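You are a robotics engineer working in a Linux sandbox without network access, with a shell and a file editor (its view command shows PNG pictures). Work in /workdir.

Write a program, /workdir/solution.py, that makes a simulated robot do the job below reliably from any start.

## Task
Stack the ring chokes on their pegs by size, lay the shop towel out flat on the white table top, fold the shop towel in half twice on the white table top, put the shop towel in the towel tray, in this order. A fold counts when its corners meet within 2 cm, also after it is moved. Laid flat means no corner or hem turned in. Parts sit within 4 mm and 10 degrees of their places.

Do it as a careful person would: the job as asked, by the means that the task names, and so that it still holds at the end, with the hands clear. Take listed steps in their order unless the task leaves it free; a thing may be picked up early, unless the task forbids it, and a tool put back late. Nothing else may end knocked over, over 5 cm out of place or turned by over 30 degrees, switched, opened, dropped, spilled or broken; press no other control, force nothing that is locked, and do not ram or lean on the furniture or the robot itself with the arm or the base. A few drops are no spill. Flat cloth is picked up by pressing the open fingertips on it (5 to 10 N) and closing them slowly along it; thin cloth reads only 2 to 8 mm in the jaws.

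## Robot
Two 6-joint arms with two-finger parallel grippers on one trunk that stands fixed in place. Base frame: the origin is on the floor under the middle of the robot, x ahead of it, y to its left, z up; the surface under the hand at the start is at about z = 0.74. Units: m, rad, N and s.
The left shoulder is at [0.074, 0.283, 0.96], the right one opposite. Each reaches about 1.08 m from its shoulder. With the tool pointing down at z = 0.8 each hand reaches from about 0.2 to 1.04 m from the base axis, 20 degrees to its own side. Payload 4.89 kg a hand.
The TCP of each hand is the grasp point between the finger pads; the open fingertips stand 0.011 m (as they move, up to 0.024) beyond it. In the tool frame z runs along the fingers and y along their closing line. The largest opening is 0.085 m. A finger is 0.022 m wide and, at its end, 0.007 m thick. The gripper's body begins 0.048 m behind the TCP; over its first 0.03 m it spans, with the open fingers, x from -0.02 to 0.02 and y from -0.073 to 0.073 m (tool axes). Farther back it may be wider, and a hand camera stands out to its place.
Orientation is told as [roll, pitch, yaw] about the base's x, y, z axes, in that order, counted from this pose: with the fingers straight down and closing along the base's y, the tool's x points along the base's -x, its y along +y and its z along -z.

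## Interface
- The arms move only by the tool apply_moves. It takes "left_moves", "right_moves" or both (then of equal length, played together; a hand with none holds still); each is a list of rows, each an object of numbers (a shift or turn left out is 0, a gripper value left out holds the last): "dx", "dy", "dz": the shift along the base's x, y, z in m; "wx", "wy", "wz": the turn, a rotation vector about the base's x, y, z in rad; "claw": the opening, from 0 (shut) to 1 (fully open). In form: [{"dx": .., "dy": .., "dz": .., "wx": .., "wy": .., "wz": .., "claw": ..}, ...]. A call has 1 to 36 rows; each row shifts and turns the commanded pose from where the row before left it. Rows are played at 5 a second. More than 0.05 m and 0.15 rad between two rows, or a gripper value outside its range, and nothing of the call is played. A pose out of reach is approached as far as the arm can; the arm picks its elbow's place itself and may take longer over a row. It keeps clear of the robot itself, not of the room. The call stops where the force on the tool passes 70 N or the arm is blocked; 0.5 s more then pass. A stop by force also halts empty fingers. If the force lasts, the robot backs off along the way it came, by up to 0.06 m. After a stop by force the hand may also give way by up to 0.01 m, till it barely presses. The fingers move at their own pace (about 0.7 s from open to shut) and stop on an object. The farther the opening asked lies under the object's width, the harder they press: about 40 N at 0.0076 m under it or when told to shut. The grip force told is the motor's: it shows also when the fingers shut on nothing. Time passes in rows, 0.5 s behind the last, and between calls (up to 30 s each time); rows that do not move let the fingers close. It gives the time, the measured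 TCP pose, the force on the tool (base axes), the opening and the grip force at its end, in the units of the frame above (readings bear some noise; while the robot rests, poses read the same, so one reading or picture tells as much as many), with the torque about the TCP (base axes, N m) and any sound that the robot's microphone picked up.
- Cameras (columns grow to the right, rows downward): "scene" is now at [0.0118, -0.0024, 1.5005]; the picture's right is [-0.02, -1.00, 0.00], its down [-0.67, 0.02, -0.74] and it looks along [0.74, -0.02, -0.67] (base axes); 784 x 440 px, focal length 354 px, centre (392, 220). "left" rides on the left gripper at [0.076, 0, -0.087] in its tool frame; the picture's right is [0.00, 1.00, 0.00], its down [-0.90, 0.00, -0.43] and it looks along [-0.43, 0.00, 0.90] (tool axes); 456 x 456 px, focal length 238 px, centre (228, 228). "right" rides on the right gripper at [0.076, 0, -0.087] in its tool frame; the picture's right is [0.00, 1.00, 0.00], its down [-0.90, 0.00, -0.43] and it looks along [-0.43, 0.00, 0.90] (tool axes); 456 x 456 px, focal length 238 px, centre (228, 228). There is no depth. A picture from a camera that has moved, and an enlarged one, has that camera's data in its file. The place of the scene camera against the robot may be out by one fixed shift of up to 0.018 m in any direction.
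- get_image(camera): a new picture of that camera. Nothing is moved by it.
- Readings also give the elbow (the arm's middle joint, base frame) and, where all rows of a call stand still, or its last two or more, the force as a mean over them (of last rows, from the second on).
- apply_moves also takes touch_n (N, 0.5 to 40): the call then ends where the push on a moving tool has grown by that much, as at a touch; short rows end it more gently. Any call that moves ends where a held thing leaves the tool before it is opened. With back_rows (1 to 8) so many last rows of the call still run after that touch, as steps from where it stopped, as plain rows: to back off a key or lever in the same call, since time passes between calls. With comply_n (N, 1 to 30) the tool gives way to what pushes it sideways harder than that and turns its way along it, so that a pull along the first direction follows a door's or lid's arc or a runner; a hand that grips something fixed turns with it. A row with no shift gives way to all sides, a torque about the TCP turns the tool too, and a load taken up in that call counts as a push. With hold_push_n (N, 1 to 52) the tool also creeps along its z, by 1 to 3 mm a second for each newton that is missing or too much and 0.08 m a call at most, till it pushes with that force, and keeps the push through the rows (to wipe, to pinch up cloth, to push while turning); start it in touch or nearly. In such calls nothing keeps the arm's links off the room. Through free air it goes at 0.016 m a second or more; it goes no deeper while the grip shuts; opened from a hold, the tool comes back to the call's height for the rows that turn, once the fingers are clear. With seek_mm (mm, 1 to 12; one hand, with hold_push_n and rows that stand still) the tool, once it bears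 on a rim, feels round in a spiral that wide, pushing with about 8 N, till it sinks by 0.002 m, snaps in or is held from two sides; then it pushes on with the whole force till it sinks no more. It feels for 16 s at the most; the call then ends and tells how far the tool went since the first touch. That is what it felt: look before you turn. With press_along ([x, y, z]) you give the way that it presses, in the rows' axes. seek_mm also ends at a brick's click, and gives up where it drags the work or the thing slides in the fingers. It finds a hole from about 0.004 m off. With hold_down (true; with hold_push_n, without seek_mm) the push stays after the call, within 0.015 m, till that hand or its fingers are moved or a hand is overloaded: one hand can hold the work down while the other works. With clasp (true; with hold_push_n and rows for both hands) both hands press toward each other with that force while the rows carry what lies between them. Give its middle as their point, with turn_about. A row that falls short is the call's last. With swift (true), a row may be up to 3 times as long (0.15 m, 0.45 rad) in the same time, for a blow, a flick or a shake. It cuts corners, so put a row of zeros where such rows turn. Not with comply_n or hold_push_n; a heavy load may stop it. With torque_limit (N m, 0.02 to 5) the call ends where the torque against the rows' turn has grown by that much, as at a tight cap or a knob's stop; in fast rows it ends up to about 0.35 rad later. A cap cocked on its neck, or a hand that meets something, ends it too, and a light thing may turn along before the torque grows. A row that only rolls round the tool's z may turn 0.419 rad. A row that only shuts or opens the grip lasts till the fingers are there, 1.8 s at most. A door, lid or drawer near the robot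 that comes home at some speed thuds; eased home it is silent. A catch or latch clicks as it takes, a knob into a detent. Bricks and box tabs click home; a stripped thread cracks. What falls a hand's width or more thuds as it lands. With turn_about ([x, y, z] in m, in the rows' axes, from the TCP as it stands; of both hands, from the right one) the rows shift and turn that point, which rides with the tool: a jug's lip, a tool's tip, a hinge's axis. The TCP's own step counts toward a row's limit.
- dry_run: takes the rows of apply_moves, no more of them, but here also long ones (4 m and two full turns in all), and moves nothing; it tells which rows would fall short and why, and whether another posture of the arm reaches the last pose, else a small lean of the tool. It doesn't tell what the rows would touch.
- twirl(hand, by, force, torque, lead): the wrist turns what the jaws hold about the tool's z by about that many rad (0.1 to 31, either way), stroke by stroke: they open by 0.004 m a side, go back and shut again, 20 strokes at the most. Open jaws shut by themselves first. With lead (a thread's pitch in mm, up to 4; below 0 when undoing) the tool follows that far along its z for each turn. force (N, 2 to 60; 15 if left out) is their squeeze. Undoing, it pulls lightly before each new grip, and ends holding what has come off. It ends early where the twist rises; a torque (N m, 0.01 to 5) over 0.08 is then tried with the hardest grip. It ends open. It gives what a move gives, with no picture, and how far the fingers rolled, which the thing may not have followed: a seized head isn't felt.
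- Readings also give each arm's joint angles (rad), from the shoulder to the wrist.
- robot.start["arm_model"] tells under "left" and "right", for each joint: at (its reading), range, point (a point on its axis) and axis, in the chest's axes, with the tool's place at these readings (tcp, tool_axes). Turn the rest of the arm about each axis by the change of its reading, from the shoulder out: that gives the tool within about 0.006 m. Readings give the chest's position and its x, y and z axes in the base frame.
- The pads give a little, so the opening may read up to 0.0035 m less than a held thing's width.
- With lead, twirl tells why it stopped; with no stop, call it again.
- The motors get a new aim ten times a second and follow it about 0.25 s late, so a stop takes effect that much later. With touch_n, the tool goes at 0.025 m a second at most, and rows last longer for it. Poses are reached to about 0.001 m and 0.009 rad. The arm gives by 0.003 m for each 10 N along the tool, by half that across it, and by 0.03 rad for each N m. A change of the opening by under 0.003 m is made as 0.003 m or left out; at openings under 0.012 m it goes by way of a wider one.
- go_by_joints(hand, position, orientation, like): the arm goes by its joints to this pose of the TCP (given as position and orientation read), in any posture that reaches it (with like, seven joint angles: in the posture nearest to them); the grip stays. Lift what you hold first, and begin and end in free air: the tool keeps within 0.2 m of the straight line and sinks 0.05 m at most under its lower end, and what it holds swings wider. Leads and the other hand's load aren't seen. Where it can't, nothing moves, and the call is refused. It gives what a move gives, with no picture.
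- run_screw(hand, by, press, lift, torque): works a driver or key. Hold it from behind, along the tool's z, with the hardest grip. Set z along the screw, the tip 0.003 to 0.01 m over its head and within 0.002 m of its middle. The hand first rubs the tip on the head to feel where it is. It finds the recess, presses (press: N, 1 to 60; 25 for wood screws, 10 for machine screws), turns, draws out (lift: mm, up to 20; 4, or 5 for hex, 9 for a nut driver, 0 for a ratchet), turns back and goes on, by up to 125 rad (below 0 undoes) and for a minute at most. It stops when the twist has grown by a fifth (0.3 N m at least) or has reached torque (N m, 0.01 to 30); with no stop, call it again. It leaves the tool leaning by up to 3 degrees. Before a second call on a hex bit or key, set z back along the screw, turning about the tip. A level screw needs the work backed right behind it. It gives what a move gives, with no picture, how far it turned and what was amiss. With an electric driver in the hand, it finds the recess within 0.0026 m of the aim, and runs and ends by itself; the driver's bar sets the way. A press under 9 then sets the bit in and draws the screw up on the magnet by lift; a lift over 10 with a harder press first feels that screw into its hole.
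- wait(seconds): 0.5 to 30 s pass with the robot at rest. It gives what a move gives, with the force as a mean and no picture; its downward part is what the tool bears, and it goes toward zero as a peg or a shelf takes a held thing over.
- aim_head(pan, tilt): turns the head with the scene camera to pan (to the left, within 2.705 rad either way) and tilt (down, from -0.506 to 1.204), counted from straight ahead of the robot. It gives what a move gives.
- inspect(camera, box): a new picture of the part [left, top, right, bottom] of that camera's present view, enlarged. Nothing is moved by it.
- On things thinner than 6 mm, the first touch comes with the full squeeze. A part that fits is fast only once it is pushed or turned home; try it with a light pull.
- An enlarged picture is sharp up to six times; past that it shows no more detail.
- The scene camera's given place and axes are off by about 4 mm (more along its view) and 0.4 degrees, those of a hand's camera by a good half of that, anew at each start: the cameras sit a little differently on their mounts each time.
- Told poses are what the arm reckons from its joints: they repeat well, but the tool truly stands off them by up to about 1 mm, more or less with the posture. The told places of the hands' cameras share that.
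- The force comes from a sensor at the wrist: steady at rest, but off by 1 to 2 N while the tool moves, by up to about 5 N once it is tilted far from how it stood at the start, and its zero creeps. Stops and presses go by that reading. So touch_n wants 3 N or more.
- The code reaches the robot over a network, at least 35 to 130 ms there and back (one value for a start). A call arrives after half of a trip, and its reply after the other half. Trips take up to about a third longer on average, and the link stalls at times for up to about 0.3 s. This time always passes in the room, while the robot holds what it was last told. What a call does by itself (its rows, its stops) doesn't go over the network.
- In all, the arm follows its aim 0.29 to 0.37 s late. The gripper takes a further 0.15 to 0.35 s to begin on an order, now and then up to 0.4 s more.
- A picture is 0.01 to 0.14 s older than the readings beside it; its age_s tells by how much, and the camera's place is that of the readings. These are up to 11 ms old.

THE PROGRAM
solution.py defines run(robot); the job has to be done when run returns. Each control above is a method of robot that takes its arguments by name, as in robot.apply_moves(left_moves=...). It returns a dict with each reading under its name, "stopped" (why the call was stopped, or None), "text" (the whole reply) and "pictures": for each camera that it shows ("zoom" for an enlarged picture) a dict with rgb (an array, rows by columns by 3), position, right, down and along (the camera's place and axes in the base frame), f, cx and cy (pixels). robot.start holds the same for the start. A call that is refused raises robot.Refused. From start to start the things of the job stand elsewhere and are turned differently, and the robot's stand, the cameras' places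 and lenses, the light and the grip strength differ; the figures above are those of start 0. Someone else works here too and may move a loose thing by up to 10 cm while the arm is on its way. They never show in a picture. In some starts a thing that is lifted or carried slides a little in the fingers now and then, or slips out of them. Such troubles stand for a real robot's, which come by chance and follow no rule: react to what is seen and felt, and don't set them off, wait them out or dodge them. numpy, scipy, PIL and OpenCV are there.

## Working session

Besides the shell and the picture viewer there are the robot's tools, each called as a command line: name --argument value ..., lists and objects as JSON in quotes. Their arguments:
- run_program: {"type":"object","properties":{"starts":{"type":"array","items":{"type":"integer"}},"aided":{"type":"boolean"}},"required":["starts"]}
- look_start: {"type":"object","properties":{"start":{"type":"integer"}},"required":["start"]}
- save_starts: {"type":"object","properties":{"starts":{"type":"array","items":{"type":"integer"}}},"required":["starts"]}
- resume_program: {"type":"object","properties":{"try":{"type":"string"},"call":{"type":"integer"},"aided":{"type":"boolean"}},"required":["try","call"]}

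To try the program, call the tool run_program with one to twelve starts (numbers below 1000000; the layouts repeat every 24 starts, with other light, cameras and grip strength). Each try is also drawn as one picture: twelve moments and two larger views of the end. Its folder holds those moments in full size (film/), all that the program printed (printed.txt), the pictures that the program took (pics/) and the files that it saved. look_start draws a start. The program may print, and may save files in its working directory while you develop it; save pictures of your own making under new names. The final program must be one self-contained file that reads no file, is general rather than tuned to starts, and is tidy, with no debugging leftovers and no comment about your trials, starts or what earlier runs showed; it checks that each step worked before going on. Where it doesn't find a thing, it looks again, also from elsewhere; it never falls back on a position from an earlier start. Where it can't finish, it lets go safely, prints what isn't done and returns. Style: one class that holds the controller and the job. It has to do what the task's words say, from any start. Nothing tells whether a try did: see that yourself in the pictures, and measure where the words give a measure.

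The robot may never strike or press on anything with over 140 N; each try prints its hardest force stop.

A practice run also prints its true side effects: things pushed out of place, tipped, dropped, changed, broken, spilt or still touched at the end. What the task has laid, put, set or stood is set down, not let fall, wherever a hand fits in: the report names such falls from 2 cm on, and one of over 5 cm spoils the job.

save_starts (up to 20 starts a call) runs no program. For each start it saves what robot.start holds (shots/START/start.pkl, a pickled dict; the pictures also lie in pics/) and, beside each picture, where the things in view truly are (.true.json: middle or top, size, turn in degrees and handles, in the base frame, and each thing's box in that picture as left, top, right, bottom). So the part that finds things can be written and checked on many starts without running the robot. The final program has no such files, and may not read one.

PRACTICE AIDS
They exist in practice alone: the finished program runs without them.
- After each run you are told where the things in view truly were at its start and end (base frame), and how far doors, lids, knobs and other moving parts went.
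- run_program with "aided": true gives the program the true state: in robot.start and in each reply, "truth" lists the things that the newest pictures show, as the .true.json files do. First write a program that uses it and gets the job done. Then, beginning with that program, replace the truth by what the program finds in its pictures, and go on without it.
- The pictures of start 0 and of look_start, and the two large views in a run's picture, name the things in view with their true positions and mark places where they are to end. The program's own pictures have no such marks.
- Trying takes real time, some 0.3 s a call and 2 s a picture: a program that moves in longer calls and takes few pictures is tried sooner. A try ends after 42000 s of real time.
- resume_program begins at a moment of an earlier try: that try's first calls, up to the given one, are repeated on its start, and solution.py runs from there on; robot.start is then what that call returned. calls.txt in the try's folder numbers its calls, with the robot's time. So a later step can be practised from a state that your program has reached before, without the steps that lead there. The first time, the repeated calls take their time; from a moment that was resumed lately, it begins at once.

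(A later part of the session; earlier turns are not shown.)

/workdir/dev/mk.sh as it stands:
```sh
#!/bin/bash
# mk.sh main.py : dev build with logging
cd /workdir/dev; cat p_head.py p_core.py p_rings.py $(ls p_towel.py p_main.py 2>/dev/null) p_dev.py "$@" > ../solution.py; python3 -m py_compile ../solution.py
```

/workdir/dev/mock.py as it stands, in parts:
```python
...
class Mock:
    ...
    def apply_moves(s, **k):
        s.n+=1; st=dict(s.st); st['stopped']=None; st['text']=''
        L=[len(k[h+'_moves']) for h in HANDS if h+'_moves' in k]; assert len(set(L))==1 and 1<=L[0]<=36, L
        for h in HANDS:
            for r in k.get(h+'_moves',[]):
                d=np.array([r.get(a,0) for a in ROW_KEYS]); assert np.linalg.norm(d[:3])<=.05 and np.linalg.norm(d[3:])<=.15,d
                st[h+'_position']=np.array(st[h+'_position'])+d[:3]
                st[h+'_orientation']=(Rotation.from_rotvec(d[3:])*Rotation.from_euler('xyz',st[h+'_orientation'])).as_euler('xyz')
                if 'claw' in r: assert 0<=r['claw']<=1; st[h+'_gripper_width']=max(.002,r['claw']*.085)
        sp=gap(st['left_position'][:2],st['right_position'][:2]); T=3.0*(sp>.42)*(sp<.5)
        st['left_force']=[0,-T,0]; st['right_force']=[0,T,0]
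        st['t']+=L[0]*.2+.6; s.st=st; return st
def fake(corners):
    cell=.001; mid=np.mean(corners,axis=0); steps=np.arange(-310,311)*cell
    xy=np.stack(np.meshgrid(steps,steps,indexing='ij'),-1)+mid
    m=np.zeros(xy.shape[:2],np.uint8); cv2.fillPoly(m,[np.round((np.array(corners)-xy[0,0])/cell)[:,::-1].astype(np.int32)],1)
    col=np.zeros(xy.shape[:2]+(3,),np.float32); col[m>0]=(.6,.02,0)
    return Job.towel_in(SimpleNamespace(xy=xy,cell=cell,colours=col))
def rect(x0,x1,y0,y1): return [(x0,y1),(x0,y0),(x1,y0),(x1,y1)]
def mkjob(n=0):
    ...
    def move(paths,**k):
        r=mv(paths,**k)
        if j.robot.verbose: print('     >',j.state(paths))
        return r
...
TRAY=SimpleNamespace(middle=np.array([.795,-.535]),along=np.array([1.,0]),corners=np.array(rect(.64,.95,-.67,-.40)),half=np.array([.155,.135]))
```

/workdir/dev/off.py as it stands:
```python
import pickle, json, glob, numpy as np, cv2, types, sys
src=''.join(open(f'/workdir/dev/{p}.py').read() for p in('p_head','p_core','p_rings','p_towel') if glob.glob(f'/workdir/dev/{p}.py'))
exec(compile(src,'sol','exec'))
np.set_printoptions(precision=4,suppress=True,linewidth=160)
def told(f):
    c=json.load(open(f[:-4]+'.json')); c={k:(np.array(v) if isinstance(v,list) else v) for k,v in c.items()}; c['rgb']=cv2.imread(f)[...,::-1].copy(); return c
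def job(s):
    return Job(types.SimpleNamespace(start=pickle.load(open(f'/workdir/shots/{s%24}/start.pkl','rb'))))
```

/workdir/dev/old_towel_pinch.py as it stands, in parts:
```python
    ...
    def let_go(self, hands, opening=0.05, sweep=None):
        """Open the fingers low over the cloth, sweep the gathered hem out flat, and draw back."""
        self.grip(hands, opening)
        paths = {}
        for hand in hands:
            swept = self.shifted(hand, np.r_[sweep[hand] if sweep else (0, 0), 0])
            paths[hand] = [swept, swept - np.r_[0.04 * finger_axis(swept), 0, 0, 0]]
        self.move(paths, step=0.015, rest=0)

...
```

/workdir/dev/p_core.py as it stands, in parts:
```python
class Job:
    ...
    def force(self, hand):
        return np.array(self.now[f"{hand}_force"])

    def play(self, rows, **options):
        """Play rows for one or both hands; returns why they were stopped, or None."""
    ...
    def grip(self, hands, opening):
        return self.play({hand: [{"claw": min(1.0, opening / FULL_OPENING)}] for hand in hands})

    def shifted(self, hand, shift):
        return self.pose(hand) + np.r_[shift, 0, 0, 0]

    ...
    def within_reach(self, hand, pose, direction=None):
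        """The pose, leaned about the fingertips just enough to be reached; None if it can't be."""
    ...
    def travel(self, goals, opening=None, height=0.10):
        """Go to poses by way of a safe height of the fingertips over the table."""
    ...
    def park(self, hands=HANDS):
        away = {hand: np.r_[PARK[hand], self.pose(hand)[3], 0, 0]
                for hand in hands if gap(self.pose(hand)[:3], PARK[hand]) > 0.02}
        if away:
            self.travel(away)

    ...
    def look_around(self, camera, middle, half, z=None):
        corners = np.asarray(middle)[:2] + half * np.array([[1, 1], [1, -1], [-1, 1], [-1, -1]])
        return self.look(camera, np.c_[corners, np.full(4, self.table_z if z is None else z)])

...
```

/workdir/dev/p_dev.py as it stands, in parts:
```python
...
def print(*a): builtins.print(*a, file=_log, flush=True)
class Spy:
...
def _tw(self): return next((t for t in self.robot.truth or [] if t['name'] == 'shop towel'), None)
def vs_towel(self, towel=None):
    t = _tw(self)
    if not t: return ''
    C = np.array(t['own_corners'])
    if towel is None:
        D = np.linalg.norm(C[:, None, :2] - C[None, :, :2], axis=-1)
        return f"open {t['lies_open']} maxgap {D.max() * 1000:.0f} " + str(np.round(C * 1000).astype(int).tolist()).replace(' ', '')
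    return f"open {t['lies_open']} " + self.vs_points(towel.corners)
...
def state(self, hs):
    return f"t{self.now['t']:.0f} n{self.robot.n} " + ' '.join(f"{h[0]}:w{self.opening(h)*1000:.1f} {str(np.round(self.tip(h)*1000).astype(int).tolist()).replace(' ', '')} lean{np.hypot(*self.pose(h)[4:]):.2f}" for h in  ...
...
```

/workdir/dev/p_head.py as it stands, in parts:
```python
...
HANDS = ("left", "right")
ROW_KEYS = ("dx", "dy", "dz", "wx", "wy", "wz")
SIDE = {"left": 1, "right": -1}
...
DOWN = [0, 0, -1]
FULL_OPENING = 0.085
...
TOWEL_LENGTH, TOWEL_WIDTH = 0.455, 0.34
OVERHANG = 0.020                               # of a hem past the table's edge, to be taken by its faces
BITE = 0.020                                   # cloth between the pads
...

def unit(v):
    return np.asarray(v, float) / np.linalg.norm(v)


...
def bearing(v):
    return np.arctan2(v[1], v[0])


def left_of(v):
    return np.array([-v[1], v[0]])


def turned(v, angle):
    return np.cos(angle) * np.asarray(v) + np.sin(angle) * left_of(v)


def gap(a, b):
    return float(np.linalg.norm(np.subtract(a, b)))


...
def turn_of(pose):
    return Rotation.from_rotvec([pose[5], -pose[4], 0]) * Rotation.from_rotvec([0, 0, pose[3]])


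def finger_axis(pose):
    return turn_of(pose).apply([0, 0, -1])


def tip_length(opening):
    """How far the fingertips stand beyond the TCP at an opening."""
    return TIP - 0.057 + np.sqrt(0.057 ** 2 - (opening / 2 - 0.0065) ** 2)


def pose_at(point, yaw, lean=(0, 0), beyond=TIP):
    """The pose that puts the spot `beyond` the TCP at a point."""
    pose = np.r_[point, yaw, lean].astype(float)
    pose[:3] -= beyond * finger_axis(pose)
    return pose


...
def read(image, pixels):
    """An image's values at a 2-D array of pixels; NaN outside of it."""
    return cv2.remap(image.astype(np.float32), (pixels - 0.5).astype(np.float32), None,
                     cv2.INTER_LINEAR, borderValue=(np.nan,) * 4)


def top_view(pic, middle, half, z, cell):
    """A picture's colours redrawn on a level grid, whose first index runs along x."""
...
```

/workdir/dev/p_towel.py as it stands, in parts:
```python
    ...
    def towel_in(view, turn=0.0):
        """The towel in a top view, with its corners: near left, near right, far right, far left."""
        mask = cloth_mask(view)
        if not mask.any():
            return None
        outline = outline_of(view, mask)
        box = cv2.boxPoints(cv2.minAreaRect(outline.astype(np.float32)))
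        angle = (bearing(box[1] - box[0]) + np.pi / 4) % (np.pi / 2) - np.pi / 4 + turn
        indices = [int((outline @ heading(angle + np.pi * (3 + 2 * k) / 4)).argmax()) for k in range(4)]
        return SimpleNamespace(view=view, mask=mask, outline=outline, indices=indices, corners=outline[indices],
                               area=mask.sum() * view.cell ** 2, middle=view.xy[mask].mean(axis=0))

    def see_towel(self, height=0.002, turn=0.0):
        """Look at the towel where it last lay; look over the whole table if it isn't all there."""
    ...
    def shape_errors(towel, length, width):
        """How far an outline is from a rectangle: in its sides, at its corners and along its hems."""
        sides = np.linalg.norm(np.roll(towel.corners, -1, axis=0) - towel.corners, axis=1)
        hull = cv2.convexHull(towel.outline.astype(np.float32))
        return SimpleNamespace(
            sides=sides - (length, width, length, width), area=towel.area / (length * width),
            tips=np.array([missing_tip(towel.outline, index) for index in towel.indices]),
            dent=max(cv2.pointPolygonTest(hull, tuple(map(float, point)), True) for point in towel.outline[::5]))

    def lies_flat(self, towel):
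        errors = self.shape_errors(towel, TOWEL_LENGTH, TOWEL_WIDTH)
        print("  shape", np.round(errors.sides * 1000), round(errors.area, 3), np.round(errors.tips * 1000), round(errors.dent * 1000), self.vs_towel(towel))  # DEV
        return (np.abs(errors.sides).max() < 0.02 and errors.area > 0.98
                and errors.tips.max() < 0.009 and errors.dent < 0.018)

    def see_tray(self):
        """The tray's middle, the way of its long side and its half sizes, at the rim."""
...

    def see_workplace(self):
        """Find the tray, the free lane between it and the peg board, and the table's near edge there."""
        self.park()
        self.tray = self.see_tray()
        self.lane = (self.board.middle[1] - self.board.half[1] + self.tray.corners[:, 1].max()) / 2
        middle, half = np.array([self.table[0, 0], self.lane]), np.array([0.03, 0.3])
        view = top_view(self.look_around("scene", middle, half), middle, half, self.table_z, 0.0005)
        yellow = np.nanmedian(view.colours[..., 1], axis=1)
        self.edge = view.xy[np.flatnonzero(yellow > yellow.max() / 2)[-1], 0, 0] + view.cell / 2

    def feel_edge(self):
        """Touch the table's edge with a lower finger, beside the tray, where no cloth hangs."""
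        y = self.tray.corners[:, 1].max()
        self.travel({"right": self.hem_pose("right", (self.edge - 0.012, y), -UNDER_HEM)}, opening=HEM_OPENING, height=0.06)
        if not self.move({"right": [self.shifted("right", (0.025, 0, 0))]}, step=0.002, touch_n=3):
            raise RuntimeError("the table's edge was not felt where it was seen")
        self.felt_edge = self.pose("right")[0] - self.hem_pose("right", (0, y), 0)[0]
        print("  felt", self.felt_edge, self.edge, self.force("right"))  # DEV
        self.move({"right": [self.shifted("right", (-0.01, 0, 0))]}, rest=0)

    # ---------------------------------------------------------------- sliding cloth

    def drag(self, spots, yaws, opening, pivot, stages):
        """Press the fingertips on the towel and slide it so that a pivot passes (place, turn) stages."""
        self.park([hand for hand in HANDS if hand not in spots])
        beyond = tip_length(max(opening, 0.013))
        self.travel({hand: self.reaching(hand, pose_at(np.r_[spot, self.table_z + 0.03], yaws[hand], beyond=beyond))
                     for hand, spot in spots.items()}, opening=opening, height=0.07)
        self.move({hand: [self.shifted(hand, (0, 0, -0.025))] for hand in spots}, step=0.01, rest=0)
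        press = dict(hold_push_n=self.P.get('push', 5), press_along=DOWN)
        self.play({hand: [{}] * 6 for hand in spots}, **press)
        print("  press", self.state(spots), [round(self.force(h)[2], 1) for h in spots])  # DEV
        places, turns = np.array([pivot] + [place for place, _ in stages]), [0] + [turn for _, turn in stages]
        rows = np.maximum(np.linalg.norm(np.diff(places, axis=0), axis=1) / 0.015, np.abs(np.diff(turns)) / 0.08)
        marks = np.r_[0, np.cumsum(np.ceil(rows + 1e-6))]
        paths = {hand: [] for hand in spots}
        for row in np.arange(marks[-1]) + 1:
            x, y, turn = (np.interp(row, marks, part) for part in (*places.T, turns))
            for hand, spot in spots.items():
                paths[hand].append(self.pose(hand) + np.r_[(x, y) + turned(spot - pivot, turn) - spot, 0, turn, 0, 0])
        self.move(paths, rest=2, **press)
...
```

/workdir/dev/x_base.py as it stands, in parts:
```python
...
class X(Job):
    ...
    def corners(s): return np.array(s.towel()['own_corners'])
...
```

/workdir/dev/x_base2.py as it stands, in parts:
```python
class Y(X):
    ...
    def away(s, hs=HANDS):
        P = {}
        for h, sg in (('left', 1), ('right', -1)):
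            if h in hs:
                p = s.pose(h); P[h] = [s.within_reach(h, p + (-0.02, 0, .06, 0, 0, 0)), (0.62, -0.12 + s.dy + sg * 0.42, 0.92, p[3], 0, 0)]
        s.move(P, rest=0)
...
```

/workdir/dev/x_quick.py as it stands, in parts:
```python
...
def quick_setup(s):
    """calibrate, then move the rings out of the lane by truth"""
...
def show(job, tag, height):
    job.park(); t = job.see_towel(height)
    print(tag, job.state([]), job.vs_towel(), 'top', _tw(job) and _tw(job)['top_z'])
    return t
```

```bash
cd /workdir/dev && cp p_towel.py old_towel_q1.py && python3 - <<'E'
import re
h=open('p_head.py').read()
a=h.index('OVERHANG ='); b=h.index('\n\ndef unit')
h=h[:a]+'''OVERHANG = 0.021                               # of a hem past the table's edge, to be taken by its faces
BITE = 0.024                                   # cloth between the pads
MARGIN = 0.020                                 # along a hem, from the corner to the pads' middle
HEM_LEAN = 0.95
HEM_OPENING = 0.05
# Trailing hanging cloth onto a surface: (part of the way, part of the height).
TRAIL = ((0.015, 1.01), (0.14, 0.93), (0.26, 0.85), (0.57, 0.56), (0.86, 0.2), (0.965, 0.045), (1, 0))
# Carrying a hem over a fold: (part of the way, height over the fold's radius, lean).
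ARCH = ((0.01, 0.08, 0.9), (0.25, 0.55, 0.45), (0.48, 0.93, 0), (0.63, 0.79, 0), (0.78, 0.53, 0), (0.93, 0.2, 0), (1, 0, 0))
'''+h[b:]
open('p_head.py','w').write(h)

t=open('p_towel.py').read()
a=t.index('    def see_workplace')
t=t[:a]+'''    def see_workplace(self):
        """Find the tray and the table's near edge in front of the free room beside it."""
        self.park()
        self.tray = self.see_tray()
        middle, half = np.array([self.table[0, 0], self.lane(0.2)]), np.array([0.03, 0.3])
        view = top_view(self.look_around("scene", middle, half), middle, half, self.table_z, 0.0005)
        yellow = np.nanmedian(view.colours[..., 1], axis=1)
        self.edge = view.xy[np.flatnonzero(yellow > yellow.max() / 2)[-1], 0, 0] + view.cell / 2

    def feel_edge(self):
        """Touch the table's edge with a lower finger, beside the tray, where no cloth hangs."""
        y = self.tray.corners[:, 1].max()
        self.travel({"right": self.hem_pose("right", (self.edge - 0.012, y), -0.01)}, opening=HEM_OPENING, height=0.06)
        if not self.move({"right": [self.shifted("right", (0.025, 0, 0))]}, step=0.002, touch_n=3):
            raise RuntimeError("the table's edge was not felt where it was seen")
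        self.felt_edge = self.pose("right")[0] - self.hem_pose("right", (0, y), 0)[0]
        print("  felt", round(self.felt_edge, 4), round(self.edge, 4), self.force("right"))  # DEV
        self.felt_edge = 0.59  # DEV
        self.move({"right": [self.shifted("right", (-0.01, 0, 0))]}, rest=0)

    def lane(self, half_width):
        """Where, across the table, both hands best work on something so wide, clear of the peg board."""
        return min(0.0, self.board.middle[1] - self.board.half[1] - half_width - 0.035)

    # ---------------------------------------------------------------- sliding cloth

    def reaching(self, hand, pose, direction=None):
        reached = self.within_reach(hand, pose, direction)
        if reached is None:
            raise RuntimeError(f"{np.round(pose[:3], 2)} is out of the {hand} hand's reach")
        return reached

    def drag(self, spots, pivot, stages):
        """Press fingertips on the towel and slide it so that a pivot passes (place, turn) stages.

        Two hands press with shut fingers; one hand alone spreads its fingers, to steer the cloth.
        """
        opening = 0 if len(spots) > 1 else FULL_OPENING
        places, turns = np.array([pivot] + [place for place, _ in stages]), [0] + [turn for _, turn in stages]
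        rows = np.maximum(np.linalg.norm(np.diff(places, axis=0), axis=1) / 0.015, np.abs(np.diff(turns)) / 0.07)
        marks = np.r_[0, np.cumsum(np.ceil(rows + 1e-6))]
        steps = np.transpose([np.interp(np.arange(marks[-1] + 1), marks, part) for part in (*places.T, turns)])
        paths = {}
        for hand, spot in spots.items():
            yaw, lean = -SIDE[hand] * np.pi / 2 - turns[-1] / 2, (0, 0)
            tips = [(np.r_[step[:2] + turned(spot - pivot, step[2]), self.table_z + 0.005], yaw + step[2]) for step in steps]
            for tip in tips:
                lean = self.reaching(hand, pose_at(*tip, lean))[4:]
            paths[hand] = np.array([pose_at(*tip, lean, tip_length(max(opening, 0.013))) for tip in tips])
        self.park([hand for hand in HANDS if hand not in spots])
        self.travel({hand: self.reaching(hand, path[0] + (0, 0, 0.03, 0, 0, 0)) for hand, path in paths.items()},
                    opening=opening, height=0.07)
        self.move({hand: path[:1] for hand, path in paths.items()}, step=0.01, rest=0)
        press = dict(hold_push_n=self.P.get('push', 5), press_along=DOWN)
        self.play({hand: [{}] * 6 for hand in spots}, **press)
        print("  press", self.state(spots), [round(self.force(h)[2], 1) for h in spots])  # DEV
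        for _ in range(3):
            done = min(np.linalg.norm((path - self.pose(hand)) * (1, 1, 0, 0.1, 0, 0), axis=1).argmin()
                       for hand, path in paths.items())
            for hand, path in paths.items():
                path[:, 2] = self.pose(hand)[2]
            if "left the tool" not in (self.move({hand: path[done:] for hand, path in paths.items()}, rest=2, **press) or ""):
                break
        print("  slid", self.state(spots), self.now["stopped"])  # DEV
        self.move({hand: [self.reaching(hand, self.shifted(hand, (0, 0, 0.03)))] for hand in spots}, step=0.015, rest=0)
        self.park()

    @staticmethod
    def inside(towel, depth):
        """The points of the towel that lie at least so far within its outline."""
        return towel.view.xy[ndimage.distance_transform_edt(towel.mask) * towel.view.cell > depth]

    def turn_towel(self, towel, turn, depth):
        """Turn the towel on the table, with the hands pressed on it near two opposite corners."""
        middle, inner = towel.corners.mean(axis=0), self.inside(towel, depth)
        radius = np.linalg.norm(towel.outline - middle, axis=1).max()
        room = np.array([self.edge + radius + 0.015, self.lane(radius - 0.025)])
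        spots = {hand: inner[np.linalg.norm(inner - towel.corners[corner], axis=1).argmin()]
                 for hand, corner in zip(HANDS, (0, 2) if turn < 0 else (3, 1))}
        self.drag(spots, middle, [(room, 0), (room, turn)])

    @staticmethod
    def facing(towel, side):
        """The turn that brings a side (0 near, 1 right, 2 far, 3 left) round to face the robot."""
        way = towel.corners[side] - towel.corners[(side + 1) % 4]
        return (np.pi / 2 - bearing(way) + np.pi + 0.8) % (2 * np.pi) - np.pi - 0.8

    @staticmethod
    def hem_spots(towel, parts):
        """The points of the near hem at some distances from its left end; below zero, from its right end."""
        hem = np.roll(towel.outline, -towel.indices[0], axis=0)[:(towel.indices[1] - towel.indices[0]) % len(towel.outline)]
        way = unit(towel.corners[1] - towel.corners[0])
        marks = [towel.corners[int(part < 0)] @ way + part for part in parts]
        return [hem[np.argsort(np.abs(hem @ way - mark))[:12]].mean(axis=0) for mark in marks]

    def overhangs(self, spots):
        return all(abs(self.edge - OVERHANG - spot[0]) < 0.008 for spot in spots)

    def bring_hem_over(self, height):
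        """Tow the towel by its near corners till they stand out past the table's edge."""
        for _ in range(4):
            towel = self.see_towel(height)
            ends = self.hem_spots(towel, (MARGIN, -MARGIN))
            print("  ends", np.round(np.ravel(ends) * 1000), self.vs_towel(towel))  # DEV
            if self.overhangs(ends):
                return towel
            inward = -left_of(unit(ends[0] - ends[1]))
            inner = self.inside(towel, 0.016)
            inner = inner[(inner - ends[0]) @ inward > OVERHANG + 0.012]
            spots = {hand: inner[np.linalg.norm(inner - end - 0.035 * inward, axis=1).argmin()]
                     for hand, end in zip(HANDS, ends)}
            middle = np.mean(ends, axis=0)
            y = self.lane(gap(*ends) / 2 + MARGIN)
            y = np.clip(middle[1], y - 0.03, y) if middle[0] > self.edge else middle[1]
            self.drag(spots, middle, [((self.edge - OVERHANG, y), -bearing(inward))])
        raise RuntimeError("the shop towel could not be slid to the table's edge")

    def bring_end_over(self, way, height):
        """With one hand, turn the folded towel till the end that lies some way stands out past the table's edge."""
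        for _ in range(4):
            towel = self.see_towel(height)
            ends = (towel.corners + np.roll(towel.corners, -1, axis=0)) / 2
            middle = towel.corners.mean(axis=0)
            side = ((ends - middle) @ way / np.linalg.norm(ends - middle, axis=1)).argmax()
            end, turn = ends[side], self.facing(towel, side)
            print("  end", np.round(end * 1000), round(turn, 3), self.vs_towel(), np.round(towel.corners * 1000).astype(int).tolist())  # DEV
            if self.overhangs([end]) and abs(turn) < 0.08:
                return towel
            y = self.tray.corners[:, 1].max() + 0.2
            stages = [(np.array([self.edge - OVERHANG, y]) + turned(middle - end, turn), turn)]
            if abs(turn) > 0.3:
                room = np.array([self.edge + np.linalg.norm(towel.corners - middle, axis=1).max() + 0.02, y])
                stages = [(room, 0), (room, turn)] + stages
            self.drag({"right": middle}, middle, stages)
            way = np.array([-1, 0])
        raise RuntimeError("the folded towel could not be slid to the table's edge")

    # ---------------------------------------------------------------- holding cloth

    def holds_cloth(self, hands):
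        return all(0.0003 < self.opening(hand) < 0.02 for hand in hands)

    def hem_pose(self, hand, spot, height):
        """The open hand, leaned to take a hem, with its lower fingertip at some height over a spot."""
        middle = np.r_[spot, self.table_z + height] + HEM_OPENING / 2 * np.array([np.cos(HEM_LEAN), 0, np.sin(HEM_LEAN)])
        return pose_at(middle, -SIDE[hand] * np.pi / 2, (HEM_LEAN, 0), tip_length(HEM_OPENING))

    def work_outer_finger(self, hands, opening):
        """Open or shut the jaws while the finger on the robot's side keeps its place."""
        rows, goals = {}, {}
        for hand in hands:
            pose, before = self.pose(hand), self.opening(hand)
            closing = turn_of(pose).apply([0, 1, 0])
            shift = closing * np.sign(closing[0] + closing[2]) * (opening - before) / 2
            shift -= finger_axis(pose) * (tip_length(max(opening, 0.013)) - tip_length(max(before, 0.013)))
            goals[hand] = [self.reaching(hand, self.shifted(hand, shift), np.array([1, 0]))]
            rows[hand] = [dict(zip(ROW_KEYS, map(float, shift / 6)), claw=float(width / FULL_OPENING))
                          for width in np.linspace(before, opening, 7)[1:]]
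        if self.play(rows):
            self.move(goals, step=0.01)
        self.grip(hands, opening)

    def take_hem(self, spots):
        """Lift an overhanging hem on the lower fingers and shut the upper ones on it; tells whether all hold it."""
        def poses(*marks):
            return {hand: [self.hem_pose(hand, (self.felt_edge + x, spot[1]), height) for x, height in marks]
                    for hand, spot in spots.items()}

        self.travel({hand: path[0] for hand, path in poses((-0.04, -0.03)).items()}, opening=HEM_OPENING, height=0.06)
        if self.move(poses((-0.005, -0.03), (-0.004, 0.005), (self.P.get('deep', 0.002), 0.008)), step=0.008):
            return False
        self.work_outer_finger(spots, 0)
        for hand in spots: self.look_around(hand, self.tip(hand), 0.06)  # DEV
        print("  take", self.state(spots), self.vs_towel())  # DEV
        return self.holds_cloth(spots)

    def drop_hem(self, hands):
        """Give up a take: open the fingers and draw them back from the table's edge."""
        self.grip(hands, HEM_OPENING)
        self.move({hand: [self.shifted(hand, (-0.04, 0, 0))] for hand in hands}, step=0.01, rest=0)
        self.park()

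    def lead(self, paths, step=0.03, rest=1):
        """Carry cloth with the fingertips through (point, yaw, lean) marks; tells whether it is still held."""
        poses = {hand: [self.reaching(hand, pose_at(*mark), np.array([1, 0])) for mark in marks]
                 for hand, marks in paths.items()}
        return not self.move(poses, step=step, rest=rest) and self.holds_cloth(paths)

    def let_go(self, hands):
        """Open the fingers low over the cloth, so that the hem sinks forward, and draw them back."""
        for hand in hands:
            self.move({hand: [self.reaching(hand, self.shifted(hand, (0.02, 0, 0.01)), np.array([1, 0])) * (0, 0, 0, 0, 1, 1) + self.pose(hand) * (1, 1, 1, 1, 0, 0)]}) if False else None  # DEV
        self.work_outer_finger(hands, self.P.get('w', 0.04))
        self.move({hand: [self.shifted(hand, -0.04 * finger_axis(self.pose(hand)))] for hand in hands}, step=0.015, rest=0)
        self.park()

    def put_down(self, hands):
        print("  put down", self.state(hands))  # DEV
        self.lead({hand: [(np.r_[self.tip(hand)[:2], self.table_z + 0.01], self.pose(hand)[3], (0, 0))] for hand in hands})
        self.let_go(hands)

    # ---------------------------------------------------------------- laying the towel flat

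    def span(self):
        return gap(self.tip("left")[:2], self.tip("right")[:2])

    def abreast(self, marks, y, span):
        """The paths of two hands that hold a hem across the table, from (x, height, lean) marks."""
        return {hand: [((x, y + side * span / 2, self.table_z + height), -side * np.pi / 2, (lean, 0))
                       for x, height, lean in marks] for hand, side in SIDE.items()}

    def draw_taut(self):
        """Part the hands till the hem between them is just taut; tells whether both still hold it."""
        def pull():
            self.play({hand: [{}] * 3 for hand in HANDS})
            return (self.force("right") - self.force("left")) @ across / 2

        def part(distance, **options):
            self.move({hand: [self.shifted(hand, side * distance / 2 * across)] for hand, side in SIDE.items()},
                      step=0.0025, rest=0, **options)

        across = np.r_[unit((self.tip("left") - self.tip("right"))[:2]), 0]
        slack = np.clip(pull(), -1, 1)
        for _ in range(6):
            part(TOWEL_LENGTH + 0.02 - self.span(), touch_n=3)
            tension = pull() - slack
            print("  taut", round(self.span(), 4), round(tension, 1), round(slack, 1))  # DEV
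            if tension > 1.2 or not self.holds_cloth(HANDS) or self.span() > TOWEL_LENGTH + 0.015:
                break
        part(-np.clip(0.006 * np.log(max(tension, 1.5) / 1.5), 0, 0.02))
        return self.holds_cloth(HANDS)

    def spread_towel(self):
        """Hang the towel from its two near corners and trail it onto the table, away from the robot."""
        towel = self.bring_hem_over(0.002)
        if not self.take_hem(dict(zip(HANDS, self.hem_spots(towel, (MARGIN, -MARGIN))))):
            return self.drop_hem(HANDS)
        y = (self.tip("left") + self.tip("right"))[1] / 2
        lifted = self.abreast([(self.edge + 0.005, 0.035, 0.8), (self.edge + 0.03, 0.08, 0)], y, self.span() - 0.005)
        if not (self.lead(lifted) and self.draw_taut()):
            return self.put_down(HANDS)
        span, y = self.span(), self.lane(self.span() / 2 + MARGIN)
        drop = (TOWEL_LENGTH if span < TOWEL_WIDTH else TOWEL_WIDTH) - BITE
        end = self.edge + 0.015 + drop
        start = end - drop - self.P.get('back', 0.06)
        held = self.lead(self.abreast([(self.edge + 0.04, drop + 0.04, 0), (start, drop + 0.04, 0)], y, span), step=0.04, rest=3)
        print("  hang", self.state(HANDS))  # DEV
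        marks = [(start + part * drop, height * drop + 0.012, 0) for part, height in TRAIL] + [(end, self.P.get('h', 0.01), 0)]
        if not (held and self.lead(self.abreast(marks, y, span))):
            return self.put_down(HANDS)
        self.look_around("scene", (0.85, y), 0.27); print("  laid", self.state(HANDS), self.vs_towel())  # DEV
        self.let_go(HANDS)

    def lay_flat(self):
        """Spread the towel by a short hem till it is seen to lie flat, with its long sides pointing away."""
        for _ in range(self.P.get('passes', 6)):
            towel = self.see_towel()
            if self.lies_flat(towel):
                return towel
            side = (np.abs(towel.sides - TOWEL_WIDTH) + (0, 0.05, 1, 0.09)).argmin()
            if side:
                self.turn_towel(towel, self.facing(towel, side) * self.P.get('part', 1), 0.02)
            self.spread_towel()
        print("ERR not flat")  # DEV
        towel = self.see_towel(); self.lies_flat(towel)  # DEV
        return towel

    # ---------------------------------------------------------------- folding

    def fold(self, lengths, height):
        """Lay the near corners on the far ones, which lie so far from them; tells whether they were carried over."""
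        towel = self.bring_hem_over(height)
        if not self.take_hem(dict(zip(HANDS, self.hem_spots(towel, (MARGIN, -MARGIN))))):
            self.drop_hem(HANDS)
            return False
        paths = {}
        for hand, near, far, length in zip(HANDS, towel.corners[:2], towel.corners[:1:-1], lengths):
            start, side = self.tip(hand)[:2], unit(far - near)
            radius = (far - start) @ side - length / 2
            end = start + (2 * radius - self.P.get('short', 0.004)) * side
            paths[hand] = [(np.r_[start + part * (end - start), self.table_z + height + self.P.get('h', 0.01) + rise * radius * self.P.get('arch', 1)],
                            self.pose(hand)[3], (lean, 0)) for part, rise, lean in ARCH]
            print("  bite", round((length / 2 - radius) * 1000), np.round(end * 1000))  # DEV
        if not self.lead(paths):
            self.put_down(HANDS)
            return False
        self.look_around("scene", towel.corners[2:].mean(axis=0), 0.22); print("  over", self.state(HANDS), self.vs_towel())  # DEV
        self.let_go(HANDS)
        return True

    def put_in_tray(self, packet, middle):
        """Take the folded towel by its near end and trail it into the tray."""
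        if not self.take_hem({"right": self.hem_spots(packet, [packet.sides[0] * self.P.get('m3', 0.5)])[0]}):
            self.drop_hem(["right"])
            return False
        start, length, flip = self.tip("right")[:2], packet.sides[[1, 3]].mean(), self.P.get('flip', 1)
        drop = length - BITE
        middle = middle + (0, start[1] - packet.middle[1])
        first = middle - (flip * length / 2, 0)
        marks = [(np.r_[start, self.table_z + 0.04], np.pi / 2, (0.8, 0)),
                 (np.r_[start + (0.05, 0), self.table_z + 0.11], np.pi / 2, (0.2, 0)),
                 (np.r_[start + (0.14, 0), self.table_z + drop + 0.07], np.pi / 2, (0, 0)),
                 (np.r_[first, self.table_z + drop + 0.07], np.pi / 2, (0, 0))]
        held = self.lead({"right": marks}, rest=3)
        self.look_around("scene", first, 0.2, 0.85); self.look_around("right", first, 0.15, 0.85); print("  hang", self.state(["right"]), self.vs_towel())  # DEV
        marks = [(np.r_[first + (flip * drop * part, 0), self.table_z + height * drop + 0.018], np.pi / 2,
                  ((flip < 0) * 0.5 * min(1, 2 * part), 0)) for part, height in TRAIL]
        if not (held and self.lead({"right": marks}, step=0.02)):
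            self.put_down(["right"])
            return False
        self.look_around("scene", middle, 0.17); print("  over", self.state(["right"]), self.vs_towel())  # DEV
        if flip < 0:
            self.grip(["right"], 0.02); self.move({"right": [self.shifted("right", (-0.02, 0, 0.003)), self.shifted("right", (-0.035, 0, 0.04))]}, step=0.008); self.park()
            return True
        self.let_go(["right"])
        return True
'''
t=t.replace('''        for hand in hands:
            self.move({hand: [self.reaching(hand, self.shifted(hand, (0.02, 0, 0.01)), np.array([1, 0])) * (0, 0, 0, 0, 1, 1) + self.pose(hand) * (1, 1, 1, 1, 0, 0)]}) if False else None  # DEV
''','')
t=t.replace('''        return SimpleNamespace(view=view, mask=mask, outline=outline, indices=indices, corners=outline[indices],
                               area''','''        corners = outline[indices]
        return SimpleNamespace(view=view, mask=mask, outline=outline, indices=indices, corners=corners,
                               sides=np.linalg.norm(np.roll(corners, -1, axis=0) - corners, axis=1),
                               area''')
t=t.replace('''        sides = np.linalg.norm(np.roll(towel.corners, -1, axis=0) - towel.corners, axis=1)
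        hull''','''        hull''').replace('sides=sides - (length, width, length, width)','sides=towel.sides - (width, length, width, length)')
t=t.replace("errors.dent < 0.018","errors.dent < 0.025")
open('p_towel.py','w').write(t)
E
sed -n 1,60p p_towel.py | grep -n "turn"
```

```text
5:    def towel_in(view, turn=0.0):
9:            return None
12:        angle = (bearing(box[1] - box[0]) + np.pi / 4) % (np.pi / 2) - np.pi / 4 + turn
15:        return SimpleNamespace(view=view, mask=mask, outline=outline, indices=indices, corners=corners,
19:    def see_towel(self, height=0.002, turn=0.0):
24:                towel = self.towel_in(top_view(pic, self.towel_spot, 0.31, self.table_z + height, 0.001), turn)
27:                    return towel
37:        return SimpleNamespace(
45:        return (np.abs(errors.sides).max() < 0.02 and errors.area > 0.98
57:        return SimpleNamespace(middle=box.mean(axis=0), along=unit(long) * np.sign(long[0]), corners=box,
```

```bash
cd /workdir/dev && python3 - <<'E'
t=open('p_towel.py').read()
a=t.index('    def work_outer_finger'); b=t.index('    def take_hem')
t=t[:a]+'''    def work_jaws(self, hands, opening, axes=(1, 1, 1)):
        """Open or shut the jaws while, along some axes, the lower fingertips keep their places."""
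        rows, goals = {}, {}
        for hand in hands:
            pose, before = self.pose(hand), self.opening(hand)
            closing = turn_of(pose).apply([0, 1, 0])
            shift = closing * np.sign(closing[0] + closing[2]) * (opening - before) / 2
            shift = (shift - finger_axis(pose) * (tip_length(max(opening, 0.013)) - tip_length(max(before, 0.013)))) * axes
            goals[hand] = [self.shifted(hand, shift)]
            rows[hand] = [dict(zip(ROW_KEYS, map(float, shift / 6)), claw=float(width / FULL_OPENING))
                          for width in np.linspace(before, opening, 7)[1:]]
        if self.play(rows):
            self.move(goals, step=0.01)

'''+t[b:]
t=t.replace("        self.work_outer_finger(spots, 0)\n","        self.work_jaws(spots, 0)\n        self.grip(spots, 0)\n")
t=t.replace("self.work_outer_finger(hands, self.P.get('w', 0.04))","self.work_jaws(hands, self.P.get('w', 0.06), (0, 0, 1))")
t=t.replace("yaw, lean = -SIDE[hand] * np.pi / 2 - turns[-1] / 2, (0, 0)","yaw, lean = -SIDE[hand] * np.pi / 2 * (not opening) - turns[-1] / 2, (0, 0)")
t=t.replace("def towel_in(view, turn=0.0)","def towel_in(view)").replace(" - np.pi / 4 + turn\n"," - np.pi / 4\n").replace("def see_towel(self, height=0.002, turn=0.0)","def see_towel(self, height=0.002)").replace("0.001), turn)","0.001))")
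open('p_towel.py','w').write(t)
E
cat > x6.py <<'E'
A, C, S, B = (0, -1), (0, 1), (-1, 0), (1, 0)
V = {0: (dict(), [(A, .5, 1), (S, .5, 1)]),
     1: (dict(back=0.0, w=.04), [(C, .5, 1), (S, .5, 1)]),
     2: (dict(part=.6, w=.085), [(A, .5, -1), (S, .5, 1)]),
     3: (dict(h=.006, arch=.85), [(S, .5, 1), (S, .5, 1)]),
     4: (dict(part=.6, back=0.02, h=.016), [(A, .65, 1), (S, .5, -1)]),
     5: (dict(deep=.008, arch=1.08), [(C, .5, -1), (S, .5, 1)]),
     6: (dict(push=8, w=.04), [(S, .5, -1), (A, .5, 1)]),
     8: (dict(part=.8, h=.006, w=.085), [(C, .5, 1), (S, .65, 1)])}
def run(robot):
    T = time.time()
    job = Job(Spy(robot))
    try:
        n = quick_setup(job); job.P = dict(passes=3, **V[n][0]); print(V[n])
        job.see_workplace(); job.feel_edge(); job.park(); print('edge', job.edge, job.tray.middle, job.tray.half, job.state([]), time.time() - T)
        towel = job.lay_flat(); print('FLAT', job.state([]), job.vs_towel())
        for _ in range(2):
            if job.fold(towel.sides[[3, 1]], 0.002): break
        piece = show(job, 'F1', 0.004)
        job.turn_towel(piece, job.facing(piece, 1), 0.035)
        piece = show(job, 'T1', 0.004)
        for _ in range(2):
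            if job.fold(piece.sides[[3, 1]], 0.004): break
        show(job, 'F2', 0.006)
        for (way, m3, flip), goal in zip(V[n][1], (np.array([.82, -.19]), np.array([.795, -.535]))):
            job.P.update(m3=m3, flip=flip)
            for _ in range(2):
                packet = job.bring_end_over(np.array(way), 0.006); way = S
                if job.put_in_tray(packet, goal): break
            job.look_around('scene', goal, 0.17); print('END', job.state([]), job.vs_towel(), 'top', _tw(job)['top_z'])
    except RuntimeError as e:
        print('ERR', e); builtins.print('ERR', e)
    print('end', job.now['t'], time.time() - T, job.robot.n)
E
cat > t10.py <<'E'
from mock import *
j=mkjob(); j.park(); j.tray=TRAY; j.edge=j.felt_edge=.59; j.robot.n=0; j.P=dict(passes=2)
def seq(*T):
    T=list(T); j.see_towel=lambda *a:fake(T.pop(0))
seq([(.67,-.12),(.777,-.345),(1.07,-.196),(.963,0)],rect(.70,.93,-.25,.08),rect(.57,.80,-.25,.08),rect(.605,1.06,-.24,.1)); print('F'); t=j.lay_flat()
seq(rect(.605,1.06,-.24,.1),rect(.57,1.025,-.24,.1)); print('fold1'); j.fold(t.sides[[3,1]],.002)
t=fake(rect(.795,1.025,-.24,.1)); print('turn'); j.turn_towel(t,j.facing(t,1),.035)
seq(rect(.64,.98,-.19,.04),rect(.57,.91,-.13,.1)); print('fold2'); j.fold([.34,.34],.004)
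seq(rect(.735,.91,-.13,.1),rect(.57,.8,-.28,-.11)); print('tray'); t=j.bring_end_over(np.array([0,-1]),.004); j.put_in_tray(t,TRAY.middle)
print(j.now['t'])
E
sed -i "s/T=3.0\*(sp>.42)\*(sp<.5)/T=3.0*(sp>.3)*(sp<.5)/" mock.py; python3 t10.py 2>&1 | grep -v "\[500, 420\|\[460, -550" | cut -c1-170
```

```text
F
  shape [ -93. -128. -120. -139.] 0.495 [2. 1. 1. 1.] 0 
     > l:[697, -130, 775] yaw-0.55 lean[ 0.06 -0.02] r:[1043, -188, 775] yaw2.59 lean[0.35 0.08]
     > l:[697, -130, 745] yaw-0.55 lean[ 0.06 -0.02] r:[1043, -188, 745] yaw2.59 lean[0.35 0.08]
  press l:[697, -130, 745] yaw-0.55 lean[ 0.06 -0.02] r:[1043, -188, 745] yaw2.59 lean[0.35 0.08] [np.float64(0.0), np.float64(0.0)]
     > l:[919, 60, 745] yaw-2.59 lean[ 0.06 -0.02] r:[710, -222, 745] yaw0.55 lean[0.35 0.08]
  slid l:[919, 60, 745] yaw-2.59 lean[ 0.06 -0.02] r:[710, -222, 745] yaw0.55 lean[0.35 0.08] None
     > l:[919, 60, 775] yaw-2.59 lean[ 0.06 -0.02] r:[710, -222, 775] yaw0.55 lean[0.35 0.08]
  ends [ 700.   59.  700. -230.] 
     > l:[735, 59, 775] yaw-1.57 lean[0. 0.] r:[735, -230, 775] yaw1.57 lean[ 0. -0.]
     > l:[735, 59, 745] yaw-1.57 lean[0. 0.] r:[735, -230, 745] yaw1.57 lean[ 0. -0.]
  press l:[735, 59, 745] yaw-1.57 lean[0. 0.] r:[735, -230, 745] yaw1.57 lean[ 0. -0.] [np.float64(0.0), np.float64(0.0)]
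     > l:[604, 59, 745] yaw-1.57 lean[0. 0.] r:[604, -230, 745] yaw1.57 lean[ 0. -0.]
  slid l:[604, 59, 745] yaw-1.57 lean[0. 0.] r:[604, -230, 745] yaw1.57 lean[ 0. -0.] None
     > l:[604, 59, 775] yaw-1.57 lean[0. 0.] r:[604, -230, 775] yaw1.57 lean[ 0. -0.]
  ends [ 570.   59.  570. -230.] 
     > l:[567, 59, 729] yaw-1.57 lean[0.95 0.  ] r:[567, -230, 729] yaw1.57 lean[ 0.95 -0.  ]
     > l:[609, 59, 767] yaw-1.57 lean[ 0.95 -0.  ] r:[609, -230, 767] yaw1.57 lean[ 0.95 -0.  ]
  take l:[592, 59, 748] yaw-1.57 lean[ 0.95 -0.  ] r:[592, -230, 748] yaw1.57 lean[ 0.95 -0.  ] 
     > l:[620, 57, 820] yaw-1.57 lean[0. 0.] r:[620, -227, 820] yaw1.57 lean[0. 0.]
     > l:[620, 152, 820] yaw-1.57 lean[0. 0.] r:[620, -323, 820] yaw1.57 lean[0. 0.]
  taut 0.475 3.0 0.0
     > l:[620, 150, 820] yaw-1.57 lean[0. 0.] r:[620, -321, 820] yaw1.57 lean[0. 0.]
     > l:[545, 80, 1096] yaw-1.57 lean[0. 0.] r:[545, -391, 1096] yaw1.57 lean[0. 0.]
  hang l:[545, 80, 1096] yaw-1.57 lean[0. 0.] r:[545, -391, 1096] yaw1.57 lean[0. 0.]
     > l:[921, 80, 750] yaw-1.57 lean[0.03 0.  ] r:[921, -391, 750] yaw1.57 lean[0. 0.]
  laid l:[921, 80, 750] yaw-1.57 lean[0.03 0.  ] r:[921, -391, 750] yaw1.57 lean[0. 0.] 
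     > l:[920, 80, 786] yaw-1.57 lean[0.03 0.  ] r:[921, -391, 785] yaw1.57 lean[0. 0.]
  shape [-1. -2. -1. -2.] 1.005 [1. 1. 1. 1.] 0 
fold1
  ends [ 606.   79.  606. -220.] 
     > l:[641, 79, 775] yaw-1.57 lean[-0.  0.] r:[641, -220, 775] yaw1.57 lean[0. 0.]
     > l:[641, 79, 745] yaw-1.57 lean[-0.  0.] r:[641, -220, 745] yaw1.57 lean[0. 0.]
  press l:[641, 79, 745] yaw-1.57 lean[-0.  0.] r:[641, -220, 745] yaw1.57 lean[0. 0.] [np.float64(0.0), np.float64(0.0)]
     > l:[604, 79, 745] yaw-1.57 lean[-0.  0.] r:[604, -220, 745] yaw1.57 lean[0. 0.]
  slid l:[604, 79, 745] yaw-1.57 lean[-0.  0.] r:[604, -220, 745] yaw1.57 lean[0. 0.] None
     > l:[604, 79, 775] yaw-1.57 lean[-0.  0.] r:[604, -220, 775] yaw1.57 lean[0. 0.]
  ends [ 569.   79.  569. -220.] 
     > l:[567, 79, 729] yaw-1.57 lean[0.95 0.  ] r:[567, -220, 729] yaw1.57 lean[0.95 0.  ]
     > l:[609, 79, 767] yaw-1.57 lean[0.95 0.  ] r:[609, -220, 767] yaw1.57 lean[ 0.95 -0.  ]
  take l:[592, 79, 748] yaw-1.57 lean[0.95 0.  ] r:[592, -220, 748] yaw1.57 lean[ 0.95 -0.  ] 
  bite 21 [998.  79.]
  bite 21 [ 998. -219.]
     > l:[998, 79, 752] yaw-1.57 lean[0.33 0.  ] r:[998, -219, 752] yaw1.57 lean[ 0.15 -0.  ]
  over l:[998, 79, 752] yaw-1.57 lean[0.33 0.  ] r:[998, -219, 752] yaw1.57 lean[ 0.15 -0.  ] 
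     > l:[985, 79, 794] yaw-1.57 lean[0.33 0.  ] r:[992, -219, 791] yaw1.57 lean[ 0.15 -0.  ]
turn
     > l:[830, 65, 775] yaw-0.78 lean[ 0.22 -0.1 ] r:[990, -205, 775] yaw2.36 lean[0.15 0.03]
     > l:[830, 65, 745] yaw-0.78 lean[ 0.22 -0.1 ] r:[990, -205, 745] yaw2.36 lean[0.15 0.03]
  press l:[830, 65, 745] yaw-0.78 lean[ 0.22 -0.1 ] r:[990, -205, 745] yaw2.36 lean[0.15 0.03] [np.float64(0.0), np.float64(0.0)]
     > l:[944, 1, 745] yaw-2.36 lean[ 0.22 -0.1 ] r:[674, -159, 745] yaw0.78 lean[0.15 0.03]
  slid l:[944, 1, 745] yaw-2.36 lean[ 0.22 -0.1 ] r:[674, -159, 745] yaw0.78 lean[0.15 0.03] None
     > l:[944, 1, 775] yaw-2.36 lean[ 0.22 -0.1 ] r:[674, -159, 775] yaw0.78 lean[0.15 0.03]
fold2
  ends [ 640.   19.  640. -170.] 
     > l:[675, 19, 775] yaw-1.57 lean[-0.  0.] r:[675, -170, 775] yaw1.57 lean[-0. -0.]
     > l:[675, 19, 745] yaw-1.57 lean[-0.  0.] r:[675, -170, 745] yaw1.57 lean[-0. -0.]
  press l:[675, 19, 745] yaw-1.57 lean[-0.  0.] r:[675, -170, 745] yaw1.57 lean[-0. -0.] [np.float64(0.0), np.float64(0.0)]
     > l:[604, 50, 745] yaw-1.57 lean[-0.  0.] r:[604, -139, 745] yaw1.57 lean[-0. -0.]
  slid l:[604, 50, 745] yaw-1.57 lean[-0.  0.] r:[604, -139, 745] yaw1.57 lean[-0. -0.] None
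     > l:[604, 50, 775] yaw-1.57 lean[-0.  0.] r:[604, -139, 775] yaw1.57 lean[-0. -0.]
  ends [ 570.   79.  570. -110.] 
     > l:[567, 79, 729] yaw-1.57 lean[0.95 0.  ] r:[567, -110, 729] yaw1.57 lean[ 0.95 -0.  ]
     > l:[609, 79, 767] yaw-1.57 lean[0.95 0.  ] r:[609, -110, 767] yaw1.57 lean[0.95 0.  ]
  take l:[592, 79, 748] yaw-1.57 lean[0.95 0.  ] r:[592, -110, 748] yaw1.57 lean[0.95 0.  ] 
  bite 23 [882.  79.]
  bite 23 [ 882. -109.]
     > l:[882, 79, 754] yaw-1.57 lean[0. 0.] r:[882, -109, 754] yaw1.57 lean[ 0. -0.]
  over l:[882, 79, 754] yaw-1.57 lean[0. 0.] r:[882, -109, 754] yaw1.57 lean[ 0. -0.] 
     > l:[882, 79, 789] yaw-1.57 lean[0. 0.] r:[882, -109, 789] yaw1.57 lean[ 0. -0.]
tray
  end [ 823. -129.] -1.574  [[737, 100], [737, -130], [910, -129], [909, 99]]
     > r:[823, -15, 762] yaw0.79 lean[-0. -0.]
     > r:[823, -15, 732] yaw0.79 lean[-0. -0.]
  press r:[823, -15, 732] yaw0.79 lean[-0. -0.] [np.float64(0.0)]
     > r:[683, -200, 732] yaw-0.79 lean[-0.  0.]
  slid r:[683, -200, 732] yaw-0.79 lean[-0.  0.] None
     > r:[683, -200, 762] yaw-0.79 lean[-0.  0.]
  end [ 571. -195.] -0.001  [[571, -110], [571, -280], [799, -279], [799, -111]]
     > r:[567, -195, 729] yaw1.57 lean[ 0.95 -0.  ]
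     > r:[609, -195, 767] yaw1.57 lean[ 0.95 -0.  ]
  take r:[592, -195, 748] yaw1.57 lean[ 0.95 -0.  ] 
     > r:[681, -535, 1014] yaw1.57 lean[-0.  0.]
  hang r:[681, -535, 1014] yaw1.57 lean[-0.  0.] 
     > r:[885, -535, 758] yaw1.57 lean[-0.  0.]
  over r:[885, -535, 758] yaw1.57 lean[-0.  0.] 
     > r:[885, -535, 793] yaw1.57 lean[-0.  0.]
217.00000000000009
```

```bash
cd /workdir && dev/mk.sh x_quick.py x6.py
```

```text
(no output)
```

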